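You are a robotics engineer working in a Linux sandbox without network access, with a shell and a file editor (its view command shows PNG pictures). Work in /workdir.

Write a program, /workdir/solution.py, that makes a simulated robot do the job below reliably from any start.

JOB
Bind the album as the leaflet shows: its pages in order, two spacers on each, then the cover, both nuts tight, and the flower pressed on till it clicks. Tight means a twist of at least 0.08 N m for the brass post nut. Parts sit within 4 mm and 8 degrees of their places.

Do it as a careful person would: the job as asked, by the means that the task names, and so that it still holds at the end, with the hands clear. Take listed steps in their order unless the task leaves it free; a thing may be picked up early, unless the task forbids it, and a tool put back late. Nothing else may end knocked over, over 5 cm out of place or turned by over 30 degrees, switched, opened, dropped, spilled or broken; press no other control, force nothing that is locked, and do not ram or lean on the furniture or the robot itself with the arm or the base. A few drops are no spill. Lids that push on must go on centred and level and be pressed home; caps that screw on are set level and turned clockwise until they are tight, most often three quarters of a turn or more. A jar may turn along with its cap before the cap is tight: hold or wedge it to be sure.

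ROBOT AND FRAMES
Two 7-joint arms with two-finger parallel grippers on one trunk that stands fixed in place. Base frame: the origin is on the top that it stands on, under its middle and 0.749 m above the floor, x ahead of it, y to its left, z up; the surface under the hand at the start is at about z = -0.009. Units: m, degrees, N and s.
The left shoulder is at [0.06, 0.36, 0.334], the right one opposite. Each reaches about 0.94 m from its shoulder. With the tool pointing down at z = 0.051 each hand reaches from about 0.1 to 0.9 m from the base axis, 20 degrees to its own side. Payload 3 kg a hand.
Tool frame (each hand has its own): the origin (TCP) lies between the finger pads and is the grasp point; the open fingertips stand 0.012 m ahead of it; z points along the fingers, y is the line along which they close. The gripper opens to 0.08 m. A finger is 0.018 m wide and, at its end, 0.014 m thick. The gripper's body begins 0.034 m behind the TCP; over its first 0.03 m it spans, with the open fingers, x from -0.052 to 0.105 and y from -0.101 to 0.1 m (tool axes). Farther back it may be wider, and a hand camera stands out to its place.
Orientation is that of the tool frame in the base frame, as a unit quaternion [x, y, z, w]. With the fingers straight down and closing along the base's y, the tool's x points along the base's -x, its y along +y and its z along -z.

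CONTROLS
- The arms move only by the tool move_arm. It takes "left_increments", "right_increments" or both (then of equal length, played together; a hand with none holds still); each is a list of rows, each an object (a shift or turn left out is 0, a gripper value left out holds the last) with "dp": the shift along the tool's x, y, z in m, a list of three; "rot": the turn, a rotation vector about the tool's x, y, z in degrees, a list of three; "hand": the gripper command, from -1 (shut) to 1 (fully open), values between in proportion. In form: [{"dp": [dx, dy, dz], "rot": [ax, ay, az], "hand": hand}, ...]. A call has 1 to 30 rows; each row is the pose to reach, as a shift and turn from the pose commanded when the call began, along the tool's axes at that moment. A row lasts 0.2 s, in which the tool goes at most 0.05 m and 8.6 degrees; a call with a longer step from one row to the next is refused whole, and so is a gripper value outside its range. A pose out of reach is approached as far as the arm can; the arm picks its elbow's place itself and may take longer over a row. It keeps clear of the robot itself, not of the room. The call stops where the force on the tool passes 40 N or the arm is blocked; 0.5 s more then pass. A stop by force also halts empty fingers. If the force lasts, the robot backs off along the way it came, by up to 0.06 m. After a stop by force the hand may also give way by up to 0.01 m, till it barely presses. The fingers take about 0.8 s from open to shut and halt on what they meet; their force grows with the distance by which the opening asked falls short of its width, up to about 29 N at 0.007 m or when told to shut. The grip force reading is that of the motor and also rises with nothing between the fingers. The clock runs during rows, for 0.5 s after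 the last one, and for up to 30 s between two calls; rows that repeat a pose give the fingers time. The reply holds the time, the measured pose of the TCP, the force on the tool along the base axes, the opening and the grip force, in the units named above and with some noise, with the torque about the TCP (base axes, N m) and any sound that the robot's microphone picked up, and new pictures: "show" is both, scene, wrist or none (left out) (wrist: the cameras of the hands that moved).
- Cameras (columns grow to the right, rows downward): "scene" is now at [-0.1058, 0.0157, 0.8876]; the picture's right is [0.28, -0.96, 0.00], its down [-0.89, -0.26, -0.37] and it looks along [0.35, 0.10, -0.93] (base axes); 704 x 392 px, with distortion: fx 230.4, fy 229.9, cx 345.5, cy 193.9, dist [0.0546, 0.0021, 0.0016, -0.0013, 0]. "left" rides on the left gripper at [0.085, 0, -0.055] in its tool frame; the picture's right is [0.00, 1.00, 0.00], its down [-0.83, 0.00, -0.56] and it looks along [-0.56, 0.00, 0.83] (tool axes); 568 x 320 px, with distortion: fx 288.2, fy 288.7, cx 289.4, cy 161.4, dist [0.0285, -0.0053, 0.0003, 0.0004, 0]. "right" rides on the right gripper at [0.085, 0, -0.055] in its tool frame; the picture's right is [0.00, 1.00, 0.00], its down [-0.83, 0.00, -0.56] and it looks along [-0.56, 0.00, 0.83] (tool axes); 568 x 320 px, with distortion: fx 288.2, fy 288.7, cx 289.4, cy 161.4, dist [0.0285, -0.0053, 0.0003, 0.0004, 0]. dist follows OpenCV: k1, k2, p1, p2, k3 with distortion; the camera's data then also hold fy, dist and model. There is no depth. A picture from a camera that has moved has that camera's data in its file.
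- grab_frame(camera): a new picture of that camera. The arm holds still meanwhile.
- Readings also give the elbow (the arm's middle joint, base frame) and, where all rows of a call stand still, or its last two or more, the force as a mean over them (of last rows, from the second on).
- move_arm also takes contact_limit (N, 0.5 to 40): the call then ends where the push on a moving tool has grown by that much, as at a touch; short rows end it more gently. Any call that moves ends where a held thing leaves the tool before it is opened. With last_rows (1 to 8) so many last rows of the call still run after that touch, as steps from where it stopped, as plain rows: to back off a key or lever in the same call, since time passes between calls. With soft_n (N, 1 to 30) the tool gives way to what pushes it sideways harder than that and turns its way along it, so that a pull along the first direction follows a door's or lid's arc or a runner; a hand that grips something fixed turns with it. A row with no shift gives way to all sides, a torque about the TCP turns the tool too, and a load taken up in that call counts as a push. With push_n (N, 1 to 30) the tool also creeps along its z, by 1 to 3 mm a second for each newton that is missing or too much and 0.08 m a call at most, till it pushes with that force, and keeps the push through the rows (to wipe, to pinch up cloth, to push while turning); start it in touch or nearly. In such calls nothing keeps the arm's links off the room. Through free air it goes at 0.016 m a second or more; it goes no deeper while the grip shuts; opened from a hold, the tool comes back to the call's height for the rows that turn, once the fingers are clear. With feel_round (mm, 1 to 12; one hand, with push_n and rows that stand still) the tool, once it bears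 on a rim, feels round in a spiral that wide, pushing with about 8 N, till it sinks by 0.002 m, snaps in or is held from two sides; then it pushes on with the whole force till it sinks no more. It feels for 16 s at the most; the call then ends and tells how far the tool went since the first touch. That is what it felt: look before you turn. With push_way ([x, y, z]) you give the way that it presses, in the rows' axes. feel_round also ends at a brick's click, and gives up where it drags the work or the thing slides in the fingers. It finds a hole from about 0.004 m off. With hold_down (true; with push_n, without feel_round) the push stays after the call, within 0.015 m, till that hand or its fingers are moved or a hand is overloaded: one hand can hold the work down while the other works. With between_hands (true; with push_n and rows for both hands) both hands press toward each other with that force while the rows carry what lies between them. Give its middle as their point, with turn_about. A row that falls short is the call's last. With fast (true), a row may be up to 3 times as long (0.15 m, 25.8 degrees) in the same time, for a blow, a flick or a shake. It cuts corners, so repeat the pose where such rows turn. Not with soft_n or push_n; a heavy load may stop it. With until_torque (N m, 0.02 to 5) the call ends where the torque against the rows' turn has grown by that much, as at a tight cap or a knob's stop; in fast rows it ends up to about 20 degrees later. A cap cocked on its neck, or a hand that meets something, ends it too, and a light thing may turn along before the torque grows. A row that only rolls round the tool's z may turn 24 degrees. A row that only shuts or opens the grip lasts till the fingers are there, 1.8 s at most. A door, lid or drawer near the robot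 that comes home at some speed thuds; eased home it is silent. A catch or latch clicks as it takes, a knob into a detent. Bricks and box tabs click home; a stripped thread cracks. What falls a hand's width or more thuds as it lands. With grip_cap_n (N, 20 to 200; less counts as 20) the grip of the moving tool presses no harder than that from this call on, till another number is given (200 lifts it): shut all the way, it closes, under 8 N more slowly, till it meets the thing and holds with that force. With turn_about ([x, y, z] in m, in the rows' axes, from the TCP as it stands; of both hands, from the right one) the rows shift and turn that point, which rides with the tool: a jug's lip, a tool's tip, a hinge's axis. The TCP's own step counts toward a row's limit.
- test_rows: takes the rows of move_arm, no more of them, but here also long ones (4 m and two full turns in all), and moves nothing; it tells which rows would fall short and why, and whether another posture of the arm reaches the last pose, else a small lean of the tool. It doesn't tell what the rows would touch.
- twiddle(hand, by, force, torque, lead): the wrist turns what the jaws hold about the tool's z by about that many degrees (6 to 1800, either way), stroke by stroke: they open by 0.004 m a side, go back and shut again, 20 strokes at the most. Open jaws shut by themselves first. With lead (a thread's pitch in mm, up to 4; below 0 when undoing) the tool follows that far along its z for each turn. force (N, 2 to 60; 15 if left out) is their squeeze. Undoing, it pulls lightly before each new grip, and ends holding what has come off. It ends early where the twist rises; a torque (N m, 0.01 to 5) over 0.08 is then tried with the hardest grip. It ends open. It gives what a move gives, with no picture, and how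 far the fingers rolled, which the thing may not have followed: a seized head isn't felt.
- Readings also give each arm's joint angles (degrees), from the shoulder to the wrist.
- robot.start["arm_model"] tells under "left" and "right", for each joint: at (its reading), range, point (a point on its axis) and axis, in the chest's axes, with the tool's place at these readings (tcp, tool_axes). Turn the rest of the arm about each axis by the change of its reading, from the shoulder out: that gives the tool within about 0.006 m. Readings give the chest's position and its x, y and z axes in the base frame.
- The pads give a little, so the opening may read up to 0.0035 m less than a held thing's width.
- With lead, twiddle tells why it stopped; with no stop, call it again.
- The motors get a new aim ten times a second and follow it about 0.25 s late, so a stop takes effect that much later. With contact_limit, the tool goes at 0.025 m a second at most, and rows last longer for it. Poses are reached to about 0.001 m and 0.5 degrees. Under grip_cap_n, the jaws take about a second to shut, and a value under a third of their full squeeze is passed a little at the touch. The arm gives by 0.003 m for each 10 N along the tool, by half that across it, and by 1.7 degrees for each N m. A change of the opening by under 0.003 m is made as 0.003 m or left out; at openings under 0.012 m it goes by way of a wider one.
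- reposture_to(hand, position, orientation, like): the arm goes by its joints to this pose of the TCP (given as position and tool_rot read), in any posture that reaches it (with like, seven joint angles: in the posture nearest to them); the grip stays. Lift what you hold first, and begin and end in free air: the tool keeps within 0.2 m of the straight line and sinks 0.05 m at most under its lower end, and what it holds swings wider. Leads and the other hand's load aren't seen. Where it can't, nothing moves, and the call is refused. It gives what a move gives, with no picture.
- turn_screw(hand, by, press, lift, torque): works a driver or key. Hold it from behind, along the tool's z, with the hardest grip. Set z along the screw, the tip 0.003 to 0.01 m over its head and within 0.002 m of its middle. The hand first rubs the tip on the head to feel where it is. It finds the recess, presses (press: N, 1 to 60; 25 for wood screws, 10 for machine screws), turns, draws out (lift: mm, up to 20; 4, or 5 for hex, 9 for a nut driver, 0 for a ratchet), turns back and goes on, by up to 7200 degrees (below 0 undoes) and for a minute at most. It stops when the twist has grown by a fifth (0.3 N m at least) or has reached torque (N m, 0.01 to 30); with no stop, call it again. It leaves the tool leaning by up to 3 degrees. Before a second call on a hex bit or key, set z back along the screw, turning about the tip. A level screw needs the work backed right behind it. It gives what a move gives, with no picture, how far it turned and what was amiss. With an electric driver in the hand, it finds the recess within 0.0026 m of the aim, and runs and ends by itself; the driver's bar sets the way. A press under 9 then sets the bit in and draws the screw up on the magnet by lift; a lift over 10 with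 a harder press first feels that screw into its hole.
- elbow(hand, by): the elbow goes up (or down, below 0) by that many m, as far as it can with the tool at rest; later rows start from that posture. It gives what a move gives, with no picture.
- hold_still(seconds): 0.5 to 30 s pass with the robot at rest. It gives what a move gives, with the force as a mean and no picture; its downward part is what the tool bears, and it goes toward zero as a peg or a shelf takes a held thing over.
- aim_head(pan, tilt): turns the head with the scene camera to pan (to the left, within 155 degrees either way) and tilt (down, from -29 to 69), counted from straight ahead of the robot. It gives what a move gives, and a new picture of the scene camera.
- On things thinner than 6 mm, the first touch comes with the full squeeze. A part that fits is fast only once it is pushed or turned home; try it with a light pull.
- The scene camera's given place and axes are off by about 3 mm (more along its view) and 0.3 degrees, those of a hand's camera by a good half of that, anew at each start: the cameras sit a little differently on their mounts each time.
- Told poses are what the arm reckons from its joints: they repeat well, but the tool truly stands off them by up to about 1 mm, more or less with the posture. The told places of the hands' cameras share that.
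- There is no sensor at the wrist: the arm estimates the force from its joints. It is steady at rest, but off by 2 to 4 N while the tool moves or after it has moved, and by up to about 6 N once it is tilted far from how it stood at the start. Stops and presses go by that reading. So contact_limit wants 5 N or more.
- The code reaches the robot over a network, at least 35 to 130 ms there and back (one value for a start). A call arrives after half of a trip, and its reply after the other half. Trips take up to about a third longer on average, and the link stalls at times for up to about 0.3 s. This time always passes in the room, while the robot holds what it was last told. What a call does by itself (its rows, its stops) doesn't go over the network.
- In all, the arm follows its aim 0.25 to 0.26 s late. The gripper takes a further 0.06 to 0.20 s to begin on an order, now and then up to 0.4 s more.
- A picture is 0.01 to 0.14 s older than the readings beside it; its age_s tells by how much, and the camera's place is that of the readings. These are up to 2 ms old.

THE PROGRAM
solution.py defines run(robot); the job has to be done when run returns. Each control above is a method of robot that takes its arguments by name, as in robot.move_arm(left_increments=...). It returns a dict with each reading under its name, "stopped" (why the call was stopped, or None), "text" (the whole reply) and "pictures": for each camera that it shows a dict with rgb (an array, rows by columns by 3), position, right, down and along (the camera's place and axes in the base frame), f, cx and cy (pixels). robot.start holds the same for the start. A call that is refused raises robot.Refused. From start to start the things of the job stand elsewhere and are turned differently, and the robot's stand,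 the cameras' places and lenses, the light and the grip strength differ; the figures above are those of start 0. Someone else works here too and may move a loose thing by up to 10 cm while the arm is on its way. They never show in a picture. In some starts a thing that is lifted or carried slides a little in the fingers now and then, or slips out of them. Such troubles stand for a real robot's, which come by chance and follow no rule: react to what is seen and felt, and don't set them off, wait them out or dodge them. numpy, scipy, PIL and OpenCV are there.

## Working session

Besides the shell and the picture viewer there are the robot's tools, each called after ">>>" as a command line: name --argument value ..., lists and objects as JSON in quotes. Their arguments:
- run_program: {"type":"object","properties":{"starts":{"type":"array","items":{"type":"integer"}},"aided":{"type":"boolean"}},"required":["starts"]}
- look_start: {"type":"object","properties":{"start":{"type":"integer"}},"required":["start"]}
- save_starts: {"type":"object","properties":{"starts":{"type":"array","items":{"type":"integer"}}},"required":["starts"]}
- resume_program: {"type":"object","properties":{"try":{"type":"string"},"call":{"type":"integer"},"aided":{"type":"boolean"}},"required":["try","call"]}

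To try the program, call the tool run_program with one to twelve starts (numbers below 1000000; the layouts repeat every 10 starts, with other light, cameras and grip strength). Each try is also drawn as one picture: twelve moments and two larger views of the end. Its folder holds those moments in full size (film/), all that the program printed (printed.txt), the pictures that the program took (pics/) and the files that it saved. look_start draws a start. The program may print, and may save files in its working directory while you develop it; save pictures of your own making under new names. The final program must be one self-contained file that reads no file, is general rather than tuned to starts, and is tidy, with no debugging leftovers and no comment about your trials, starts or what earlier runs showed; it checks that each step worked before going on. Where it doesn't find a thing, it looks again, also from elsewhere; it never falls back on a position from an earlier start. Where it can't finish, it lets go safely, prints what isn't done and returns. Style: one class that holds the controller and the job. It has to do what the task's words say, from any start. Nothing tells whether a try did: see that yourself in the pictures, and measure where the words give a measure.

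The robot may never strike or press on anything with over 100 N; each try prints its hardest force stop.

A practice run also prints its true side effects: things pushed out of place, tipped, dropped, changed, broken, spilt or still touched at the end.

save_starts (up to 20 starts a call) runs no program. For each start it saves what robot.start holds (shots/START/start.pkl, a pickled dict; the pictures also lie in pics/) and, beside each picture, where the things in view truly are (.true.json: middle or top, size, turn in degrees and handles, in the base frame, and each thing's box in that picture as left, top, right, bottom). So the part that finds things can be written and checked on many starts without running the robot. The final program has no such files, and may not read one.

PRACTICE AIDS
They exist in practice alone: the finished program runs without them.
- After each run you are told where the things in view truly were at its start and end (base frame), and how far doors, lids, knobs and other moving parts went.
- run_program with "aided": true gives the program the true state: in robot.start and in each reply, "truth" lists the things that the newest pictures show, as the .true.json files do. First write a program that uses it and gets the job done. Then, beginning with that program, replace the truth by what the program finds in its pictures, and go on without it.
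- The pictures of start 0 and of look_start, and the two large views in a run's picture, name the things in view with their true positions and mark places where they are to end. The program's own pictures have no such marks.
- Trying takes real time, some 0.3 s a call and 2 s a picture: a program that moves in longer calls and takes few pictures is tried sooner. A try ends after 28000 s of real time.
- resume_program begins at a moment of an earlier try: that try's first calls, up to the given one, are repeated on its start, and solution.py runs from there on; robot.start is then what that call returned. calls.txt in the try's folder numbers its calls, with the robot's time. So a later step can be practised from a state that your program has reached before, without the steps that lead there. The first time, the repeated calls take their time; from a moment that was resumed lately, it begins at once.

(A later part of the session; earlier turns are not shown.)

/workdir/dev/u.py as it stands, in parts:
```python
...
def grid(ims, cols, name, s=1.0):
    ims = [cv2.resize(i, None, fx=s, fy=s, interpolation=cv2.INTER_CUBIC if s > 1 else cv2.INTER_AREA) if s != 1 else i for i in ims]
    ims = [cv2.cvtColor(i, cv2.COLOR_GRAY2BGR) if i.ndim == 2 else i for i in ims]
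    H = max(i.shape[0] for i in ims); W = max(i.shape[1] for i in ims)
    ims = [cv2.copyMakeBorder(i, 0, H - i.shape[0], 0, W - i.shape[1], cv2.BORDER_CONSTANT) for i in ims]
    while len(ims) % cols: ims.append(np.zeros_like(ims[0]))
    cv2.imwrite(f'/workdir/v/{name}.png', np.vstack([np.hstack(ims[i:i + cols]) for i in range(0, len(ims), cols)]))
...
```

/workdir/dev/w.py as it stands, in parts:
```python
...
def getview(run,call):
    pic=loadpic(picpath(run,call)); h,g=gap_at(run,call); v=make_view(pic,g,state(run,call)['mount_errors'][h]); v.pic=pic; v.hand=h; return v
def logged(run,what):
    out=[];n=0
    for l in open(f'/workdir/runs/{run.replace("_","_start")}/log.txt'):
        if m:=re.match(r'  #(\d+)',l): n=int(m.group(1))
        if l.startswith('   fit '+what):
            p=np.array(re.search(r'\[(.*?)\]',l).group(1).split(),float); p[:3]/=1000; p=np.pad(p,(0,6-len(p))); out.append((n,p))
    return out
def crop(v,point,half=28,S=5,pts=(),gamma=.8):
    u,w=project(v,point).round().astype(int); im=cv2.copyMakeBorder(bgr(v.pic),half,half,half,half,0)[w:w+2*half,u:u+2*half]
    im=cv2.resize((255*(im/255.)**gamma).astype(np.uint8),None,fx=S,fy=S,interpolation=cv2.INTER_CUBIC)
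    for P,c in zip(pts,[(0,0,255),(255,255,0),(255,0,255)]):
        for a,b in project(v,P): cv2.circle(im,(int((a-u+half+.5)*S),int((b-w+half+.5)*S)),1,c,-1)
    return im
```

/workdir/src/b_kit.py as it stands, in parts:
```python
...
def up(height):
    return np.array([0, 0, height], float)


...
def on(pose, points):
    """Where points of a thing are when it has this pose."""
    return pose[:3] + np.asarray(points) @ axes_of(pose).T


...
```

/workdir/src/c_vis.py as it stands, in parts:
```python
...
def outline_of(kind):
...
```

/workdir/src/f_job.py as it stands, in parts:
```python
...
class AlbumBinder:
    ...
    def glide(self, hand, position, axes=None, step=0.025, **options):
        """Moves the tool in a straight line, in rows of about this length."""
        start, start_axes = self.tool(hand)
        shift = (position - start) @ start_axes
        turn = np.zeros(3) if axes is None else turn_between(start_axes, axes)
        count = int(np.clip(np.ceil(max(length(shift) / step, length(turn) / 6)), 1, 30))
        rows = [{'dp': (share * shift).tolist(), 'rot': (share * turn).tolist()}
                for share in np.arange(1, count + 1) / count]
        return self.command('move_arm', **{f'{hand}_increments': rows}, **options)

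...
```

View /workdir/v/a.png

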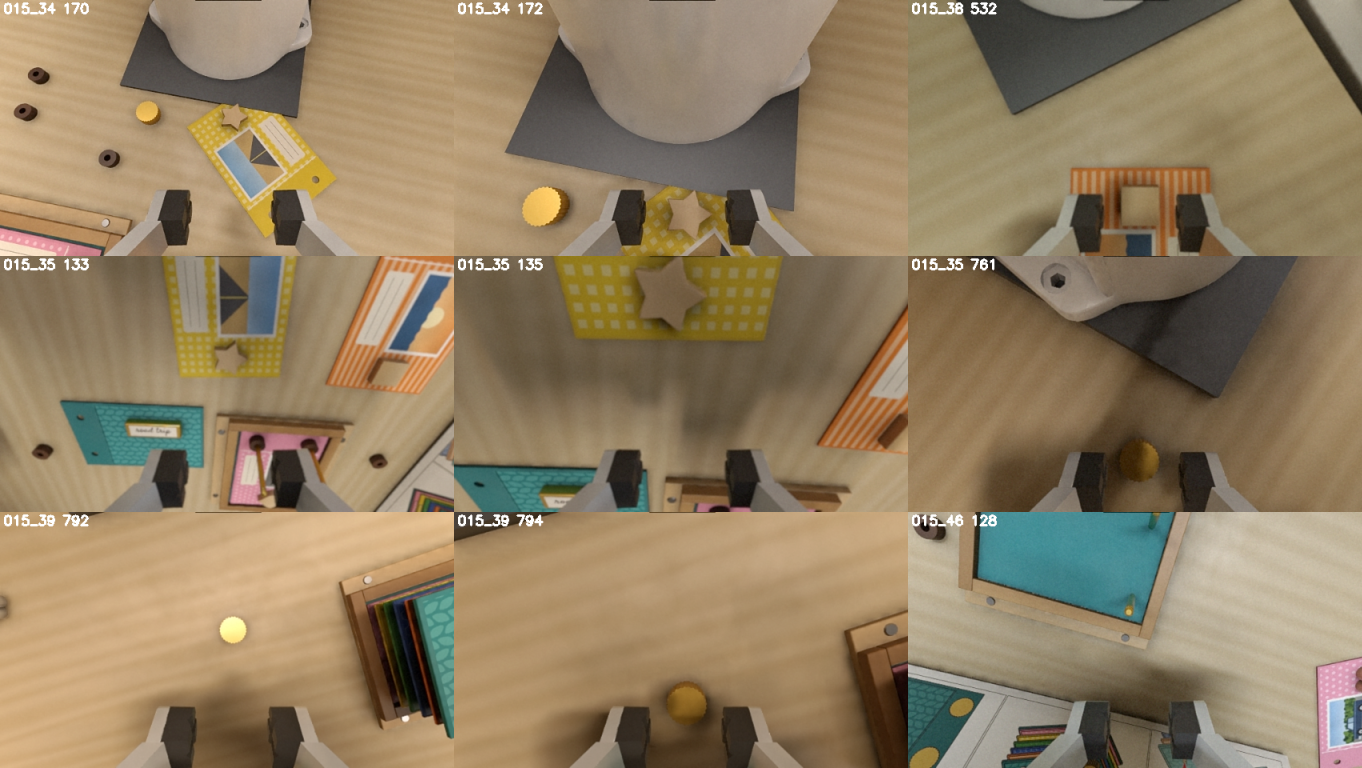

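```bash
cd /workdir; for r in 36 38 37; do echo == $r; grep -m1 -B22 "did not get" runs/015_start$r/log.txt | sed "s/'//g; s/move_arm //; s/  */ /g" | cut -c1-260; done
```

```text
== 36
 #753 reposture_to left {} t 1087.5 [365.3 388.6 113.4] F [-0.3, 3.2, -1.0] T 0.06 gap 0.0332 q [ 19 -12 -30 172 -18 19 -85] 
 #754 left {n: 2, dp: [-0.0, 50.0, 0.0], rot: [0.0, 0.0, 0.0]} t 1088.5 [414.8 387.1 113.8] F [-2.8, 3.1, 0.2] T 0.05 gap 0.0332 q [ 26 -4 -32 164 -6 20 -92] 
 #755 grab_frame left
 #756 left {n: 2, dp: [0.0, -49.5, 0.6], rot: [-0.2, 0.2, -0.0]} t 1089.7 [364.8 388. 113.2] F [0.3, 1.5, -1.1] T 0.07 gap 0.0332 q [ 18 -12 -29 172 -20 19 -84] 
 #757 grab_frame left
 fit orange [368.26 434.58 49.16 -90.78 0. 0. ] d [2.07 2.14 0.48 0.91 0. 0. ] sup 1.00/0.87 vis 0.63 med 0.71
ADD spacer [-52. 26. 52.] [call 757 t 1089.7 cpu 230]
PICK left spacer turn 0 lean 53 [136.96 278.2 -1.12 315. 0. 0. ] cost 0.97 [call 757 t 1089.7 cpu 232]
 #758 reposture_to left {} t 1095.5 [204.6 210.7 114.1] F [2.0, 3.5, 0.3] T 0.43 gap 0.0332 q [ 42 5 3 155 0 73 0] 
 #759 left {n: 1, hand: -0.4} t 1096.5 [204.7 210.8 114. ] F [2.0, 3.4, 0.4] T 0.43 gap 0.026 q [ 42 5 3 155 0 73 0] 
 #760 grab_frame left
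 fit spacer [137.29 279.13 -1.12 315. 0. 0. ] d [0.32 0.93 0. 0. 0. 0. ] sup 1.00/1.00 vis 1.00 med 0.64
 judge spacer 1.00
 #761 left {n: 5, dp: [-0.5, 0.8, 115.0], rot: [-0.1, -0.2, -0.0]} t 1098.2 [142.5 273.5 46.6] F [0.4, 3.3, -1.2] T 0.41 gap 0.026 q [ 42 12 3 168 0 53 1] TEXT left hand out of reach, approached as far as the arm can: row 5 (row 5: the arm would meet the robot
 #762 grab_frame left
 fit spacer [136.92 278.31 -1.12 315. 0. 0. ] d [-0.37 -0.81 0. 0. 0. 0. ] sup 0.83/0.30 vis 1.00 med 0.28
 judge spacer 0.80
 #763 left {contact_limit: 9, n: 8, dp: [-21.0, -0.5, 20.0], rot: [-0.1, 0.2, 0.1]} t 1099.2 [142.6 273.6 46.7] F [0.6, 3.2, -0.9] T 0.42 gap 0.026 q [ 42 12 3 168 0 53 1] TEXT left hand out of reach, approached as far as the arm can: row 1 (row 1: the arm wou
 #764 left {contact_limit: 7, n: 30, dp: [-29.8, -0.7, 26.7], rot: [-0.0, 0.3, 0.1]} t 1100.3 [142.6 273.6 46.7] F [0.5, 3.2, -0.9] T 0.42 gap 0.026 q [ 42 12 3 168 0 53 1] TEXT left hand out of reach, approached as far as the arm can: row 3 (row 3: the arm wo
 #765 left {n: 1, dp: [2.8, -0.7, 1.9], rot: [-0.0, 0.3, 0.1]} t 1101.1 [142.6 273.5 46.7] F [0.5, 3.2, -0.9] T 0.42 gap 0.026 q [ 42 12 3 168 0 53 1] TEXT left hand out of reach, approached as far as the arm can: row 1 (row 1: the arm would meet the robots bo
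 #766 left {n: 1, hand: -1.0} t 1102.3 [142.6 273.5 46.7] F [0.6, 3.1, -1.0] T 0.42 gap 0.0 q [ 42 12 3 168 0 53 1] 
 #767 left {n: 1, hand: -0.4} t 1103.5 [142.6 273.5 46.6] F [0.6, 3.1, -0.9] T 0.42 gap 0.026 q [ 42 12 3 168 0 53 1] 
PRINT Trouble with the far spacer on the orange page: the fingers did not get the spacer
== 38
 #987 right {n: 2, dp: [0.0, -50.0, 0.0], rot: [0.0, 0.0, 0.0]} t 1578.4 [ 412.4 -119. 111.8] F [-1.0, -0.4, 0.8] T 0.23 gap 0.0329 q [ 46 6 -11 151 3 23 -36] 
 #988 grab_frame right
 #989 right {n: 3, dp: [-0.0, 50.3, -0.2], rot: [0.1, 0.1, -0.0]} t 1579.8 [365.4 -99.8 112.2] F [0.5, -0.7, -0.7] T 0.11 gap 0.0329 q [ 49 2 -9 156 1 21 -28] 
 #990 grab_frame right
 fit nut [367.28 -98.81 60.2 67.15 0. 0. ] d [1.3 0.55 0.4 0. 0. 0. ] sup 1.00/1.00 vis 1.00 med 0.71
ADD nut [-52. -26. 63.] [call 990 t 1579.8 cpu 292]
PICK right nut turn 0 lean 53 [ 158.47 -400.52 -3.2 345. 0. 0. ] cost 1.12 [call 990 t 1579.8 cpu 293]
 #991 reposture_to right {} t 1583.5 [ 482.6 -206.3 170. ] F [-0.3, -1.9, 0.4] T 0.12 gap 0.0329 q [ 38 0 -18 147 0 34 -28] 
 #992 reposture_to right {} t 1585.9 [ 250.7 -425.6 112. ] F [-1.0, 0.3, 0.2] T 0.17 gap 0.0329 q [-10 5 -7 156 -1 72 -1] 
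 #993 right {n: 1, hand: -0.2} t 1586.7 [ 250.7 -425.5 112. ] F [-1.0, 0.2, 0.3] T 0.16 gap 0.0329 q [-10 5 -7 156 -1 72 -1] 
 #994 grab_frame right
 fit nut [ 156.97 -400.4 -3.2 345. 0. 0. ] d [-1.5 0.12 -0. 0. 0. 0. ] sup 1.00/0.97 vis 1.00 med 0.89
 judge nut 1.00
 #995 right {n: 5, dp: [0.4, 0.3, 115.9], rot: [-0.2, -0.1, 0.0]} t 1588.3 [ 167.8 -403.5 47.6] F [-1.4, 0.5, 0.3] T -0.04 gap 0.0329 q [-17 12 -1 168 -3 53 0] TEXT right hand out of reach, approached as far as the arm can: row 5 (row 5: the arm would meet the
 #996 grab_frame right
 fit nut [ 158.02 -401.69 -3.2 345. 0. 0. ] d [ 1.05 -1.29 0. 0. 0. 0. ] sup 1.00/0.83 vis 1.00 med 0.70
 judge nut 0.93
 #997 right {contact_limit: 9, n: 9, dp: [-22.0, -0.7, 23.8], rot: [-0.2, -0.1, 0.0]} t 1589.4 [ 167.4 -403.2 46.9] F [-1.6, 0.7, 0.1] T -0.09 gap 0.0329 q [-17 12 -1 168 -3 53 0] TEXT right hand out of reach, approached as far as the arm can: row 2 (row 2: th
 #998 right {contact_limit: 7, n: 30, dp: [-30.6, -0.9, 29.6], rot: [-0.2, -0.1, 0.0]} t 1590.5 [ 167.4 -403.2 46.9] F [-1.6, 0.6, 0.2] T -0.1 gap 0.0329 q [-17 12 -1 168 -3 53 0] TEXT right hand out of reach, approached as far as the arm can: row 3 (row 3: th
 #999 right {n: 1, dp: [4.1, -1.0, 3.6], rot: [-0.2, -0.1, 0.0]} t 1591.3 [ 167.4 -403.2 46.9] F [-1.6, 0.6, 0.1] T -0.09 gap 0.0329 q [-17 12 -1 168 -3 53 0] TEXT right hand out of reach, approached as far as the arm can: row 1 (row 1: the arm would meet the 
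 #1000 right {n: 1, hand: -1.0} t 1592.5 [ 167.8 -402.8 46.7] F [-1.7, 0.7, 0.1] T -0.03 gap 0.0 q [-17 12 -1 168 -3 53 0] 
 #1001 right {n: 1, hand: -0.2} t 1593.6 [ 167.8 -402.8 46.7] F [-1.7, 0.7, 0.1] T -0.04 gap 0.0318 q [-17 12 -1 168 -3 53 0] 
PRINT Trouble with the near nut: the fingers did not get the nut
== 37
 #96 grab_frame left
 #97 left {n: 3, dp: [-0.1, -50.5, -0.6], rot: [-0.1, -0.2, -0.2]} t 175.3 [348.5 201.9 108.2] F [1.3, 0.9, -0.9] T -0.18 gap 0.026 q [ 28 -6 0 169 0 17 -33] 
 #98 grab_frame left
 fit spacer [349.55 202.76 4.32 -61.93 0. 0. ] d [0.43 0.46 0.87 0. 0. 0. ] sup 0.95/0.85 vis 1.00 med 0.89
ADD spacer [-52. -26. 11.2] [call 98 t 175.3 cpu 78]
PICK right spacer turn 0 lean 0 [ 470.68 -124.57 -7.75 30. 0. 0. ] cost 0.00 [call 98 t 175.3 cpu 80]
 #99 reposture_to left {} t 181.1 [239.3 671.7 379.9] F [0.9, -0.3, -0.1] T 0.02 gap 0.026 q [-58 -36 -2 146 -1 70 1] 
 #100 reposture_to right {} t 183.2 [ 483.4 -513.6 339.8] F [-0.4, -0.9, 0.2] T -0.12 gap 0.08 q [-21 -17 1 136 0 61 2] 
 #101 reposture_to right {} t 185.6 [ 470.6 -124.4 106.6] F [-0.1, -0.5, -1.0] T -0.17 gap 0.08 q [ 29 12 1 143 0 25 0] 
 #102 right {n: 1, hand: -0.4} t 187.0 [ 470.6 -124.5 106.7] F [-0.2, -0.4, -1.1] T -0.17 gap 0.0256 q [ 29 12 1 143 0 25 0] 
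 #103 grab_frame right
 fit spacer [ 470. -124.1 -7.75 30. 0. 0. ] d [-0.68 0.47 -0. 0. 0. 0. ] sup 1.00/1.00 vis 1.00 med 1.38
 judge spacer 1.00
 #104 right {n: 3, dp: [0.4, 0.5, 71.0], rot: [0.1, 0.0, 0.0]} t 188.4 [ 470.5 -124.5 36.2] F [-0.7, 0.0, 0.0] T -0.04 gap 0.0256 q [ 29 24 1 141 0 16 0] 
 #105 grab_frame right
 fit spacer [ 488.13 -124.87 -7.75 30. 0. 0. ] d [18.13 -0.77 0. 0. 0. 0. ] sup 0.56/0.00 vis 0.83 med 0.17
 judge spacer 0.56
 #106 right {contact_limit: 9, n: 9, dp: [-15.1, -9.2, 27.4], rot: [0.1, 0.0, 0.0]} t 191.0 [ 488.4 -124.8 8.7] F [0.5, -0.1, -0.1] T -0.07 gap 0.0256 q [ 28 30 1 136 0 14 -1] 
 #107 right {contact_limit: 7, n: 11, dp: [0.3, 0.1, 10.9], rot: [0.1, 0.0, 0.0]} t 193.1 [ 487.8 -124.7 5.2] F [0.3, 0.2, 0.1] T -0.06 gap 0.0255 q [ 29 30 0 136 -1 14 0] TEXT stopped in row 7 (right hand): the force on the tool changed by as much as was aske
 #108 right {n: 1, dp: [-0.2, -0.3, -1.1], rot: [-0.3, -0.3, 0.0]} t 193.9 [ 487.9 -125. 6.3] F [0.0, 0.6, 0.0] T -0.09 gap 0.0256 q [ 28 30 0 137 -1 13 -1] 
 #109 right {n: 1, hand: -1.0} t 195.2 [ 487.8 -125. 6.2] F [0.0, 0.6, 0.1] T -0.09 gap 0.0 q [ 28 30 0 137 -1 13 -1] 
 #110 right {n: 1, hand: -0.4} t 196.4 [ 487.8 -125. 6.2] F [0.0, 0.6, 0.1] T -0.09 gap 0.026 q [ 28 30 0 137 -1 13 -1] 
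PRINT Trouble with the near spacer on the pink page: the fingers did not get the spacer
```

```bash
cd /workdir; grep -h "out of reach" runs/*/log.txt | sed 's/.*TEXT //; s/[0-9]\+/N/g' | sort | uniq -c | sort -rn | cut -c1-500 | head; grep -c "out of reach" runs/015*/log.txt; grep -h "REFUSED" runs/015*/log.txt | cut -c1-400 | sort | uniq -c | head
```

```text
     28 right hand out of reach, approached as far as the arm can: row N (row N: the arm would meet the robot's body; short by N.N m and N.N degrees) 
     28 left hand out of reach, approached as far as the arm can: row N (row N: the arm would meet the robot's body; short by N.N m and N.N degrees) 
      8 right hand out of reach, approached as far as the arm can: row N (row N: the arm would meet the robot's body; short by N.N m and N.N degrees)
      5 left hand out of reach, approached as far as the arm can: row N (row N: the arm would meet the robot's body; short by N.N m and N.N degrees)
      3 left hand out of reach, approached as far as the arm can: row N (row N: joint N at its end (N is at the shoulder); short by N.N m and N.N degrees)
      1 right hand out of reach, approached as far as the arm can: row N (row N: joint N, N at its end (N is at the shoulder); short by N.N m and N.N degrees)
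      1 left hand out of reach, approached as far as the arm can: row N (row N: joint N, N at its end (N is at the shoulder); short by N.N m and N.N degrees)
runs/015_start30/log.txt:1
runs/015_start31/log.txt:0
runs/015_start32/log.txt:0
runs/015_start33/log.txt:0
runs/015_start34/log.txt:0
runs/015_start35/log.txt:0
runs/015_start36/log.txt:28
runs/015_start37/log.txt:0
runs/015_start38/log.txt:27
runs/015_start39/log.txt:0
runs/015_start42/log.txt:0
runs/015_start46/log.txt:0
      1   #216 REFUSED reposture_to right it found no way there; nothing moved
      1   #217 REFUSED reposture_to right it found no way there; nothing moved
      1   #218 REFUSED reposture_to right it found no way there; nothing moved
      1   #219 REFUSED reposture_to right it found no way there; nothing moved
      1   #221 REFUSED reposture_to right it found no way there; nothing moved
```

```bash
cd /workdir; grep -m1 -B32 "REFUSED" runs/015_start32/log.txt | sed "s/'//g; s/move_arm //; s/  */ /g" | cut -c1-200 | tail -22; grep -A3 REFUSED runs/015_start32/log.txt | cut -c1-200 | tail -22; grep -n "reposture" runs/015_start32/calls.txt | tail -8 | cut -c1-400
```

```text
 #203 grab_frame right
 fit spacer [292.16 220.73 0.61 66.65 0. 0. ] d [ 0.85 -1.83 -1.59 0. 0. 0. ] sup 0.85/0.73 vis 1.00 med 0.71
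ADD yellow [ 0. 0. 19.2] [call 203 t 333.0 cpu 135]
PICK right yellow turn 72 lean 28 [250.88 336.7 -9. 8.71 0. 0. ] cost 1.68 [call 203 t 333.0 cpu 136]
 #204 reposture_to right {} t 337.4 [309.8 312.1 105.8] F [-0.6, 1.4, 0.2] T 0.15 gap 0.0263 q [ 46 43 24 101 16 23 111] 
 #205 right {n: 1, hand: -0.1} t 338.4 [310.3 311.9 105.7] F [-0.4, 1.2, 0.2] T 0.14 gap 0.0381 q [ 46 43 24 101 16 23 111] 
 #206 grab_frame right
 fit yellow [251.71 335.84 -9. 8.66 0. 0. ] d [ 0.83 -0.86 -0. -0.04 0. 0. ] sup 1.00/0.89 vis 1.00 med 0.73
 judge yellow 1.00
 #207 right {n: 3, dp: [-0.7, 0.4, 74.4], rot: [-0.1, 0.2, -0.1]} t 339.7 [295.6 342.3 40.2] F [-0.1, 0.5, 0.0] T 0.12 gap 0.0381 q [ 57 53 16 91 26 22 105] 
 #208 grab_frame right
 fit yellow [251.42 335.51 -9. 8.75 0. 0. ] d [-0.28 -0.33 0. 0.09 0. 0. ] sup 1.00/0.92 vis 0.81 med 0.76
 judge yellow 1.00
 #209 right {contact_limit: 9, n: 7, dp: [-12.9, -0.6, 24.5], rot: [-0.1, -0.3, -0.1]} t 341.9 [294.9 342.7 12.3] F [-0.7, 0.1, 1.2] T 0.31 gap 0.0381 q [ 57 56 16 89 26 20 104] 
 #210 right {contact_limit: 7, n: 11, dp: [-5.5, -0.3, 9.3], rot: [0.4, 0.0, 0.1]} t 344.4 [295.2 342.8 8.3] F [-0.5, 0.8, 1.5] T 0.33 gap 0.0381 q [ 57 57 16 89 26 20 104] TEXT stopped in row 10 (rig
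 #211 right {n: 1, dp: [0.2, -0.5, -1.2], rot: [0.3, -0.0, 0.0]} t 345.1 [294.1 342. 9.1] F [-1.0, 2.0, 1.1] T 0.24 gap 0.0381 q [ 57 57 16 89 26 20 104] 
 #212 right {n: 1, hand: -1.0} t 346.1 [295.2 342.1 9.3] F [-0.7, 2.7, 1.9] T 0.23 gap 0.0259 q [ 57 57 16 88 26 21 104] 
 #213 right {n: 4, dp: [14.0, -0.1, -26.5], rot: [0.0, 0.0, 0.0]} t 347.5 [294.9 342.1 39.6] F [-0.4, 1.4, -0.2] T 0.18 gap 0.0259 q [ 57 53 15 91 26 22 105] 
 #214 right {n: 4, dp: [-0.3, 0.1, -75.2], rot: [0.0, 0.0, 0.0]} t 348.9 [310.8 310.3 105.5] F [-0.6, -0.5, 0.9] T 0.17 gap 0.0259 q [ 53 42 16 100 28 25 104] 
SET_DOWN [call 214 t 348.9 cpu 136]
 #215 reposture_to right {} t 351.9 [349.7 379.8 144. ] F [-0.8, 1.1, 0.6] T 0.21 gap 0.0259 q [ 57 50 12 77 22 39 111] 
 #216 REFUSED reposture_to right it found no way there; nothing moved
  #216 REFUSED reposture_to right it found no way there; nothing moved
PRINT Trouble with the yellow page: it found no way there; nothing moved
SET_DOWN  [call 216 t 351.9 cpu 138]
  #217 REFUSED reposture_to right it found no way there; nothing moved
PRINT Trouble with the yellow page: it found no way there; nothing moved
SET_DOWN  [call 217 t 351.9 cpu 139]
  #218 REFUSED reposture_to right it found no way there; nothing moved
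PRINT Trouble with the yellow page: it found no way there; nothing moved
SET_DOWN  [call 218 t 351.9 cpu 141]
  #219 REFUSED reposture_to right it found no way there; nothing moved
PRINT Trouble with the yellow page: it found no way there; nothing moved
SET_DOWN  [call 219 t 351.9 cpu 142]
  #220 reposture_to right {} t 359.0 [348.9 379.6 223.6] F [-0.6, 0.6, 1.0] T 0.12 gap 0.0259 q [ 58  44  11  76  21  45 114]  
  #221 REFUSED reposture_to right it found no way there; nothing moved
PRINT Trouble with the yellow page: it found no way there; nothing moved
SET_DOWN  [call 221 t 359.0 cpu 144]
PRINT Trouble with the yellow page: there is no free place for the yellow
157:157 279.1 s reposture_to
158:158 282.9 s reposture_to
171:171 296.2 s reposture_to
176:176 303.9 s reposture_to
187:187 318.5 s reposture_to
204:204 337.4 s reposture_to
215:215 351.9 s reposture_to
216:216 359.0 s reposture_to
```

```bash
cd /workdir; cat dev/mock.py; cat dev/u.py; cat dev/w7.py; ls dev
```

```text
import sys,time,glob,pickle
exec(''.join(open(f).read() for f in sorted(glob.glob('/workdir/src/[a-f]_*.py'))))
import tv
np.set_printoptions(suppress=True,linewidth=220,precision=3,legacy='1.25')
class R:
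    class Refused(Exception): pass
    start={}
def judge(view,kind,pose,doubt=0): return pose,1.0
def find_pins(views,rough,tips,h): return rough
class Mock(AlbumBinder):
    def __init__(s,L,jit=0):
        AlbumBinder.__init__(s,R); s.q={h:PARKED for h in HANDS}; s.g={h:.08 for h in HANDS}; s.n=0; s.nrep=0; s.out=[]
        T=tv.truth(L); s.board=[p for k,p in T if k=='board'][0].astype(float)
        lf=[p for k,p in T if k=='leaflet']; lf=lf[0] if lf else shifted(s.board,(0,.25,0))
        lf=lf.copy(); lf[3]=wrap(lf[3]+90,90)-90
        s.room=MAST+surroundings(s.board,lf); s.things=[SimpleNamespace(kind=k,pose=p,score=1) for k,p in T if k not in('board','leaflet')]
        s.reading={'text':'click','stopped':None}
    def joints(s,h): return s.q[h]
    def tool(s,h): o,a=link_frames(h,s.q[h]); return o[0,7],a[0,7]
    def gap(s,h): return s.g[h]
    def look(s,h): return None
    def unfold(s): pass
    def survey(s): s.clear_album()
    def find_seated(s,d,rise): s.go_to(d); s.look_twice(d.hold.hand); return d.pose
    def set_on(s,aim): s.clicked=True; s.carry(aim); return .006
    def confirm(s,hand,kind,pose,doubt): s.kind=kind; return pose
    def note_table(s,v): pass
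    def examine(s,v): return True
    def set_gap(s,h,g): s.g[h]=g or GRIPS[s.kind][0]-.001
    def command(s,c,**k):
        if c=='twiddle': s.out.append(str(s.q[k['hand']].round().astype(int))); return 'twist'
        s.nrep+=1; s.q[k['hand']]=np.array(k['like'])
    def glide(s,h,p,axes=None,step=0,**o):
        p0,a0=s.tool(h); axes=a0 if axes is None else axes; p=p.copy(); p[2]=max(p[2],.012)
        for x in np.linspace(p0,p,4)[1:]: s.q[h]=follow(h,s.q[h][None],x,axes)[0]
    def pick(s,way):
        s.out.append(f"{way.hold.kind[:3]}:{way.hold.hand[0]}{way.hold.turn if way.hold.turn else ''}{'/%d'%way.hold.lean if way.hold.lean else ''}({way.cost:.1f})"); AlbumBinder.pick(s,way)
    def set_down(s,w): s.out.append('>'); AlbumBinder.set_down(s,w)
if __name__=='__main__':
  for L in map(int,sys.argv[1:]):
    t=time.time(); m=Mock(L); m.bind(); print('L',L,'cpu %.0f'%(time.time()-t),'rep',m.nrep,' '.join(m.out),flush=True)
import pickle, numpy as np, cv2, json, glob
def ld(run, n):
    return pickle.load(open(glob.glob(f'/workdir/runs/{run}*/{n}.pkl')[0], 'rb'))
def bgr(p): return np.ascontiguousarray(p['rgb'][..., ::-1])
def grid(ims, cols, name, s=1.0):
    ims = [cv2.resize(i, None, fx=s, fy=s, interpolation=cv2.INTER_CUBIC if s > 1 else cv2.INTER_AREA) if s != 1 else i for i in ims]
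    ims = [cv2.cvtColor(i, cv2.COLOR_GRAY2BGR) if i.ndim == 2 else i for i in ims]
    H = max(i.shape[0] for i in ims); W = max(i.shape[1] for i in ims)
    ims = [cv2.copyMakeBorder(i, 0, H - i.shape[0], 0, W - i.shape[1], cv2.BORDER_CONSTANT) for i in ims]
    while len(ims) % cols: ims.append(np.zeros_like(ims[0]))
    cv2.imwrite(f'/workdir/v/{name}.png', np.vstack([np.hstack(ims[i:i + cols]) for i in range(0, len(ims), cols)]))
def proj(p, X):
    X = np.asarray(X, float) - p['position']
    z = X @ p['along']; x = X @ p['right'] / z; y = X @ p['down'] / z
    k1, k2, p1, p2, k3 = p['dist']; r2 = x * x + y * y
    g = 1 + k1 * r2 + k2 * r2 ** 2 + k3 * r2 ** 3
    return np.stack([p['f'] * (x * g + 2 * p1 * x * y + p2 * (r2 + 2 * x * x)) + p['cx'], p['fy'] * (y * g + p1 * (r2 + 2 * y * y) + 2 * p2 * x * y) + p['cy']], -1)
def ray(p, uv):
    K = np.array([[p['f'], 0, p['cx']], [0, p['fy'], p['cy']], [0, 0, 1]])
    q = cv2.undistortPoints(np.array(uv, float).reshape(-1, 1, 2), K, np.array(p['dist'], float)).reshape(-1, 2)
    return q[:, :1] * p['right'] + q[:, 1:] * p['down'] + p['along']
def onz(p, uv, z):
    d = ray(p, uv); return p['position'] + d * ((z - p['position'][2]) / d[:, 2:])
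def ortho(p, c, yaw, w, h, res):
    a = np.radians(yaw); ex = np.array([np.cos(a), np.sin(a), 0]); ey = np.array([-np.sin(a), np.cos(a), 0])
    u = np.arange(-w / 2, w / 2 + 1e-9, res); v = -np.arange(-h / 2, h / 2 + 1e-9, res)
    X = np.array(c) + u[None, :, None] * ex + v[:, None, None] * ey
    m = proj(p, X).astype(np.float32)
    return cv2.remap(bgr(p), m[..., 0], m[..., 1], cv2.INTER_CUBIC)
def loadpic(path):
    d = json.load(open(path[:-4] + '.json'))
    d = {k: (np.array(v) if isinstance(v, list) else v) for k, v in d.items()}
    d['rgb'] = cv2.imread(path)[..., ::-1].copy()
    return d
def picpath(run, call):
    import os,re
    d=f'/workdir/runs/{run.replace("_","_start")}'
    calls=[int(m.group(1)) for l in open(d+'/log.txt') if (m:=re.match(r'  #(\d+) grab_frame',l))]
    fs=sorted([f for f in glob.glob(d+'/pics/*.png') if 'scene' not in f and not os.path.basename(f).startswith('000')],key=lambda f:int(os.path.basename(f).split('_')[0]))
    return fs[len(fs)-len(calls)+calls.index(call)]
def gap_at(run, call):
    import re
    g={}
    for l in open(f'/workdir/runs/{run.replace("_","_start")}/log.txt'):
        m=re.match(r'  #(\d+) (\w+) (left|right)',l)
        if not m: continue
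        if int(m.group(1))==call: return m.group(3),g.get(m.group(3),.08)
        k=re.search(r' gap ([0-9.]+)',l)
        if k: g[m.group(3)]=float(k.group(1))
def state(run, call=10**9):
    fs=glob.glob(f'/workdir/runs/{run.replace("_","_start")}/state_*.pkl'); n=lambda f:int(f.split('_')[-1][:-4])
    return pickle.load(open(max([f for f in fs if n(f)<=call] or [min(fs,key=n)],key=n),'rb'))
from w import *
from u import ortho
s=AlbumBinder(SimpleNamespace(start={})); st=state('010_25'); s.table=-.0085; s.board=level(np.r_[st['board'][:2],s.table],st['board'][3]); s.room=st['room']; s.done=3; s.pile+=LAYER; s.setbacks=1
V=[getview('010_25',n) for n in (185,187,190,192,195,197,201,203,205,207,210,212)]
t=time.time(); s.list_sheets(V); print(time.time()-t); s.list_small_parts(V); print(time.time()-t)
for x in s.things: print(x.kind,mm(x.pose),round(x.score,2))
y=[x for x in s.things if x.kind=='yellow'][0]
grid([crop(v,y.pose[:3],70,2,[on(y.pose,outline_of('yellow')[::2,:3])]) for v in nearest_views(V,on(y.pose,outline_of('yellow')[:,:3]))],4,'a')
s.joints=lambda h:PARKED
w=s.choose('yellow',[y.pose],[d.hold for d in s.deliveries('yellow',up(s.pile))]); print(w)
base.py
dbg.py
dbg2.py
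dbg3.py
dbg4.py
ed.py
fing.py
fing2.py
geo.py
geo2.py
kin.py
ls1.py
mock.py
plan_view.py
state.py
stats.py
sv.py
sv2.py
sv3.py
t8.py
ta.py
truth.pkl
tv.py
tv1.py
tv2.py
tv3.py
tv4.py
tv5.py
tv6.py
tv7.py
tv8.py
u.py
w.py
w1.py
w2.py
w3.py
w4.py
w5.py
w6.py
w7.py
w8.py
wrap.py
x1.py
```

```bash
cd /workdir; for r in 33 42; do echo == $r; grep -B3 "not in its place" runs/015_start$r/log.txt | grep -E "grab|fit|PRINT" | cut -c1-200 | head -12; done; echo; grep -B4 "not down" runs/015_start35/log.txt | cut -c1-200; grep -B8 -A3 "40 N\|passed" runs/015_start39/log.txt | sed "s/'//g; s/move_arm //; s/  */ /g"| cut -c1-330 | head -30; grep -B3 -A2 "out of reach" runs/015_start30/log.txt | cut -c1-400
```

```text
== 33
  #148 grab_frame right
   fit spacer [322.82 303.32   6.79  58.75   0.     0.  ] d [ 2.26  0.31 -3.21  0.    0.    0.  ] sup 0.67/0.47 vis 1.00 med 0.27
PRINT Trouble with the near spacer on the pink page: it is not in its place
  #328 grab_frame right
   fit spacer [321.06 302.17  29.46 108.73   0.     0.  ] d [ 0.5  -0.55  9.26  0.    0.    0.  ] sup 0.92/0.87 vis 1.00 med 1.50
PRINT Trouble with the near spacer on the yellow page: it is not in its place
  #392 grab_frame right
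   fit spacer [319.23 302.72  27.12 108.73   0.     0.  ] d [-1.33  0.01  6.92  0.    0.    0.  ] sup 0.87/0.73 vis 1.00 med 1.35
PRINT Trouble with the near spacer on the yellow page: it is not in its place
== 42
  #125 grab_frame right
   fit spacer [292.55 222.38  -1.28  66.44   0.     0.  ] d [ 1.24  0.81 -3.28  0.    0.    0.  ] sup 0.83/0.73 vis 1.00 med 0.75
PRINT Trouble with the near spacer on the pink page: it is not in its place
  #323 grab_frame right
   fit spacer [ 291.37  221.62   19.86 -113.88    0.      0.  ] d [-0.48  0.14  7.66  0.    0.    0.  ] sup 0.93/0.87 vis 1.00 med 1.61
PRINT Trouble with the near spacer on the yellow page: it is not in its place

  #858 move_arm right {'n': 2, 'dp': [1.0, 49.8, 0.8], 'rot': [-0.5, -0.3, 0.1]} t 1472.1 [320.9   6.2 104.8] F [-0.5, 0.7, -1.1] T 0.37 gap 0.033 q [ 50  10   4 147   0  23 -10]  
  #859 grab_frame right
   fit nut [321.31   4.69  56.61  64.36   0.     0.  ] d [ 0.32 -2.64  3.41  0.    0.    0.  ] sup 1.00/0.95 vis 1.00 med 0.81
   find_seated -> None
PRINT Trouble with the near nut: it is not down on the cover
 #476 grab_frame right
 fit spacer [ 228.97 -469.6 -9.4 330. 0. 0. ] d [0.76 0.38 0. 0. 0. 0. ] sup 1.00/1.00 vis 1.00 med 0.69
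 judge spacer 1.00
 #477 right {n: 4, dp: [-0.3, 0.8, 77.0], rot: [-0.1, 0.1, 0.1]} t 741.1 [ 228.7 -469.1 37.5] F [-1.1, -1.3, -0.4] T -0.05 gap 0.0262 q [-45 6 11 170 -5 32 2] 
 #478 grab_frame right
 fit spacer [ 229.14 -469.63 -9.4 330. 0. 0. ] d [ 0.17 -0.02 0. 0. 0. 0. ] sup 1.00/1.00 vis 1.00 med 1.06
 judge spacer 1.00
 #479 right {contact_limit: 9, n: 7, dp: [-13.5, -0.2, 24.0], rot: [0.1, -0.1, -0.3]} t 743.3 [ 229.3 -469.8 9.7] F [-1.8, -0.9, 0.1] T 0.13 gap 0.0262 q [-43 14 8 168 -10 26 5] 
 #480 right {contact_limit: 7, n: 11, dp: [-4.9, 0.1, 9.6], rot: [-0.0, -0.2, 0.1]} t 745.0 [ 229.7 -470.1 5.5] F [-1.8, -0.7, 0.5] T -0.04 gap 0.0262 q [-43 15 8 168 -11 25 5] TEXT stops so far: 1, the hardest at 40 N | stopped in row 6 (right hand): the force on the tool passed its limit at 40 N (the readings are from after th
 #481 right {n: 1, dp: [1.2, 0.1, -0.6], rot: [-0.1, -0.1, 0.1]} t 745.8 [ 229.6 -470. 7. ] F [-1.7, -0.7, -0.1] T -0.11 gap 0.0262 q [-43 15 8 168 -10 26 5] TEXT stops so far: 1, the hardest at 40 N 
 #482 right {n: 1, hand: -1.0} t 746.8 [ 229.6 -470. 7. ] F [-1.9, -0.5, 0.1] T -0.11 gap 0.0149 q [-43 15 8 168 -10 26 5] TEXT stops so far: 1, the hardest at 40 N 
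 #483 right {n: 3, dp: [14.2, 0.0, -26.4], rot: [0.0, 0.0, 0.0]} t 748.0 [ 228.5 -469.2 37. ] F [-1.4, -0.5, -1.7] T -0.35 gap 0.0149 q [-44 6 11 171 -5 31 2] TEXT stops so far: 1, the hardest at 40 N 
 #484 right {n: 4, dp: [-1.4, -0.1, -78.5], rot: [0.0, 0.0, 0.0]} t 749.4 [ 261.8 -488.5 105.4] F [-0.6, -2.0, -0.6] T -0.19 gap 0.0149 q [-43 -7 12 166 1 49 -3] TEXT stops so far: 1, the hardest at 40 N 
SET_DOWN [call 484 t 749.4 cpu 208]
 #485 reposture_to right {} t 752.8 [ 405.6 -543.3 106.1] F [-1.1, -1.6, 0.3] T -0.03 gap 0.0149 q [-34 13 5 138 0 58 2] TEXT stops so far: 1, the hardest at 40 N 
 #486 right {n: 4, dp: [-1.2, 0.5, 77.5], rot: [0.1, -0.3, 0.1]} t 755.0 [ 376.7 -525.4 36.4] F [-2.3, -2.4, -0.5] T -0.1 gap 0.0149 q [-33 20 5 143 -1 45 3] TEXT stops so far: 1, the hardest at 40 N 
 #487 right {contact_limit: 9, n: 7, dp: [-10.7, -0.5, 23.9], rot: [-0.1, 0.2, 0.0]} t 757.0 [ 375. -524.8 10.3] F [-2.4, -2.1, 0.3] T -0.12 gap 0.0149 q [-33 24 4 142 -2 41 3] TEXT stops so far: 1, the hardest at 40 N 
 #488 right {contact_limit: 7, n: 6, dp: [-2.9, -0.2, 5.2], rot: [-0.1, 0.2, 0.0]} t 758.8 [ 374.7 -524.9 6.7] F [-2.5, -1.6, 1.9] T -0.11 gap 0.0149 q [-33 25 4 142 -1 41 2] TEXT stops so far: 1, the hardest at 40 N | stopped in row 6 (right hand): the force on the tool changed by as much as was asked; the commanded pose now li
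LET_GO [call 488 t 758.8 cpu 209]
 #489 right {n: 1, hand: -0.4} t 759.8 [ 374.7 -524.9 6.7] F [-2.6, -1.6, 1.4] T -0.12 gap 0.0259 q [-33 25 4 142 -1 41 2] TEXT stops so far: 1, the hardest at 40 N 
 #490 right {n: 3, dp: [14.1, 0.2, -26.5], rot: [0.0, 0.0, 0.0]} t 761.0 [ 374.4 -524.6 37. ] F [-1.5, -1.1, -1.2] T -0.24 gap 0.0259 q [-33 20 4 143 -1 45 2] TEXT stops so far: 1, the hardest at 40 N 
 #491 right {n: 4, dp: [-0.3, -0.4, -78.0], rot: [0.0, 0.0, 0.0]} t 762.4 [ 406.7 -543.8 105.8] F [-0.6, -1.4, -1.0] T -0.2 gap 0.0259 q [-33 13 4 138 0 58 2] TEXT stops so far: 1, the hardest at 40 N 
PICK right spacer turn 0 lean 0 [ 375. -525.01 -9.4 330. 0. 0. ] cost 0.00 [call 491 t 762.4 cpu 210]
 #492 reposture_to right {} t 765.4 [ 375.1 -525.3 105.5] F [-0.9, -0.6, -0.9] T 0.04 gap 0.0259 q [-32 -2 4 164 1 18 1] TEXT stops so far: 1, the hardest at 40 N 
 #493 right {n: 1, hand: -0.4} t 766.2 [ 375.1 -525.2 105.3] F [-1.0, -0.7, -0.9] T 0.04 gap 0.0259 q [-32 -2 4 164 1 18 1] TEXT stops so far: 1, the hardest at 40 N 
 #494 grab_frame right
 fit spacer [ 373.73 -524.21 -9.4 330. 0. 0. ] d [-1.27 0.79 0. 0. 0. 0. ] sup 1.00/1.00 vis 1.00 med 1.19
 judge spacer 1.00
 #495 right {n: 3, dp: [1.6, -0.3, 71.2], rot: [0.3, -0.1, -0.3]} t 767.5 [ 374. -524.5 34.6] F [-0.6, -0.5, 0.7] T 0.14 gap 0.0259 q [-27 14 -1 162 0 4 2] TEXT stops so far: 1, the hardest at 40 N 
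 #496 grab_frame right
  #206 grab_frame right
   fit yellow [  63.15  194.29   -3.8  -100.96    0.      0.  ] d [ 0.38  0.26  0.   -0.05  0.    0.  ] sup 0.98/0.88 vis 0.58 med 0.69
   judge yellow 0.98
  #207 move_arm right {'contact_limit': 9, 'n': 7, 'dp': [-13.3, 0.4, 24.0], 'rot': [-0.2, -0.1, 0.1]} t 337.9 [ 54.4 150.8  44.8] F [-0.1, 1.5, -1.1] T 0.41 gap 0.0377 q [ 57  32  28 128  24  33  53] TEXT right hand out of reach, approached as far as the arm can: row 1 (row 1: the arm would meet the robot's body; short by 0.004 m and 0.0 degrees) 
  #208 move_arm right {'contact_limit': 7, 'n': 30, 'dp': [-18.3, 0.3, 33.4], 'rot': [-0.2, -0.1, 0.1]} t 344.2 [ 54.8 151.6  13.6] F [-0.8, 1.4, -1.3] T 0.43 gap 0.0377 q [ 58  37  26 127  23  30  52] TEXT stopped in row 29 (right hand): the force on the tool changed by as much as was asked; the commanded pose now lies on the row's line, as far along as the tool got STOP stopped in row 29 (right 
  #209 move_arm right {'n': 1, 'dp': [0.6, -0.5, -0.9], 'rot': [-0.2, 0.0, 0.1]} t 344.9 [ 55.1 150.3  14.3] F [-0.4, 1.9, -2.6] T 0.27 gap 0.0377 q [ 58  36  27 127  23  30  52]  
```

```bash
cd /workdir/dev; cat > w9.py <<'E'
from w import *
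ims=[]
for run,calls in (('015_33',(146,148)),('015_42',(123,125)),('015_34',(163,165)),('015_32',(201,203))):
    p=[p for n,p in logged(run,'spacer') if n==calls[1]][0]
    for c in calls:
        v=getview(run,c); ims.append(crop(v,p[:3]+up(.008),32,5,[on(p,outline_of('spacer')[:,:3])],.6))
grid(ims,4,'a')
E
OMP_NUM_THREADS=1 python w9.py; grep -h "#480" ../runs/015_start39/log.txt
```

```text
  #480 move_arm right {'contact_limit': 7, 'n': 11, 'dp': [-4.9, 0.1, 9.6], 'rot': [-0.0, -0.2, 0.1]} t 745.0 [ 229.7 -470.1    5.5] F [-1.8, -0.7, 0.5] T -0.04 gap 0.0262 q [-43  15   8 168 -11  25   5] TEXT stops so far: 1, the hardest at 40 N | stopped in row 6 (right hand): the force on the tool passed its limit at 40 N (the readings are from after the stop); the commanded pose is now the measured one STOP stopped in row 6 (right hand): the force on the tool passed its limit at 40 N (the readings are from after the stop); the commanded pose is now the measured one
```

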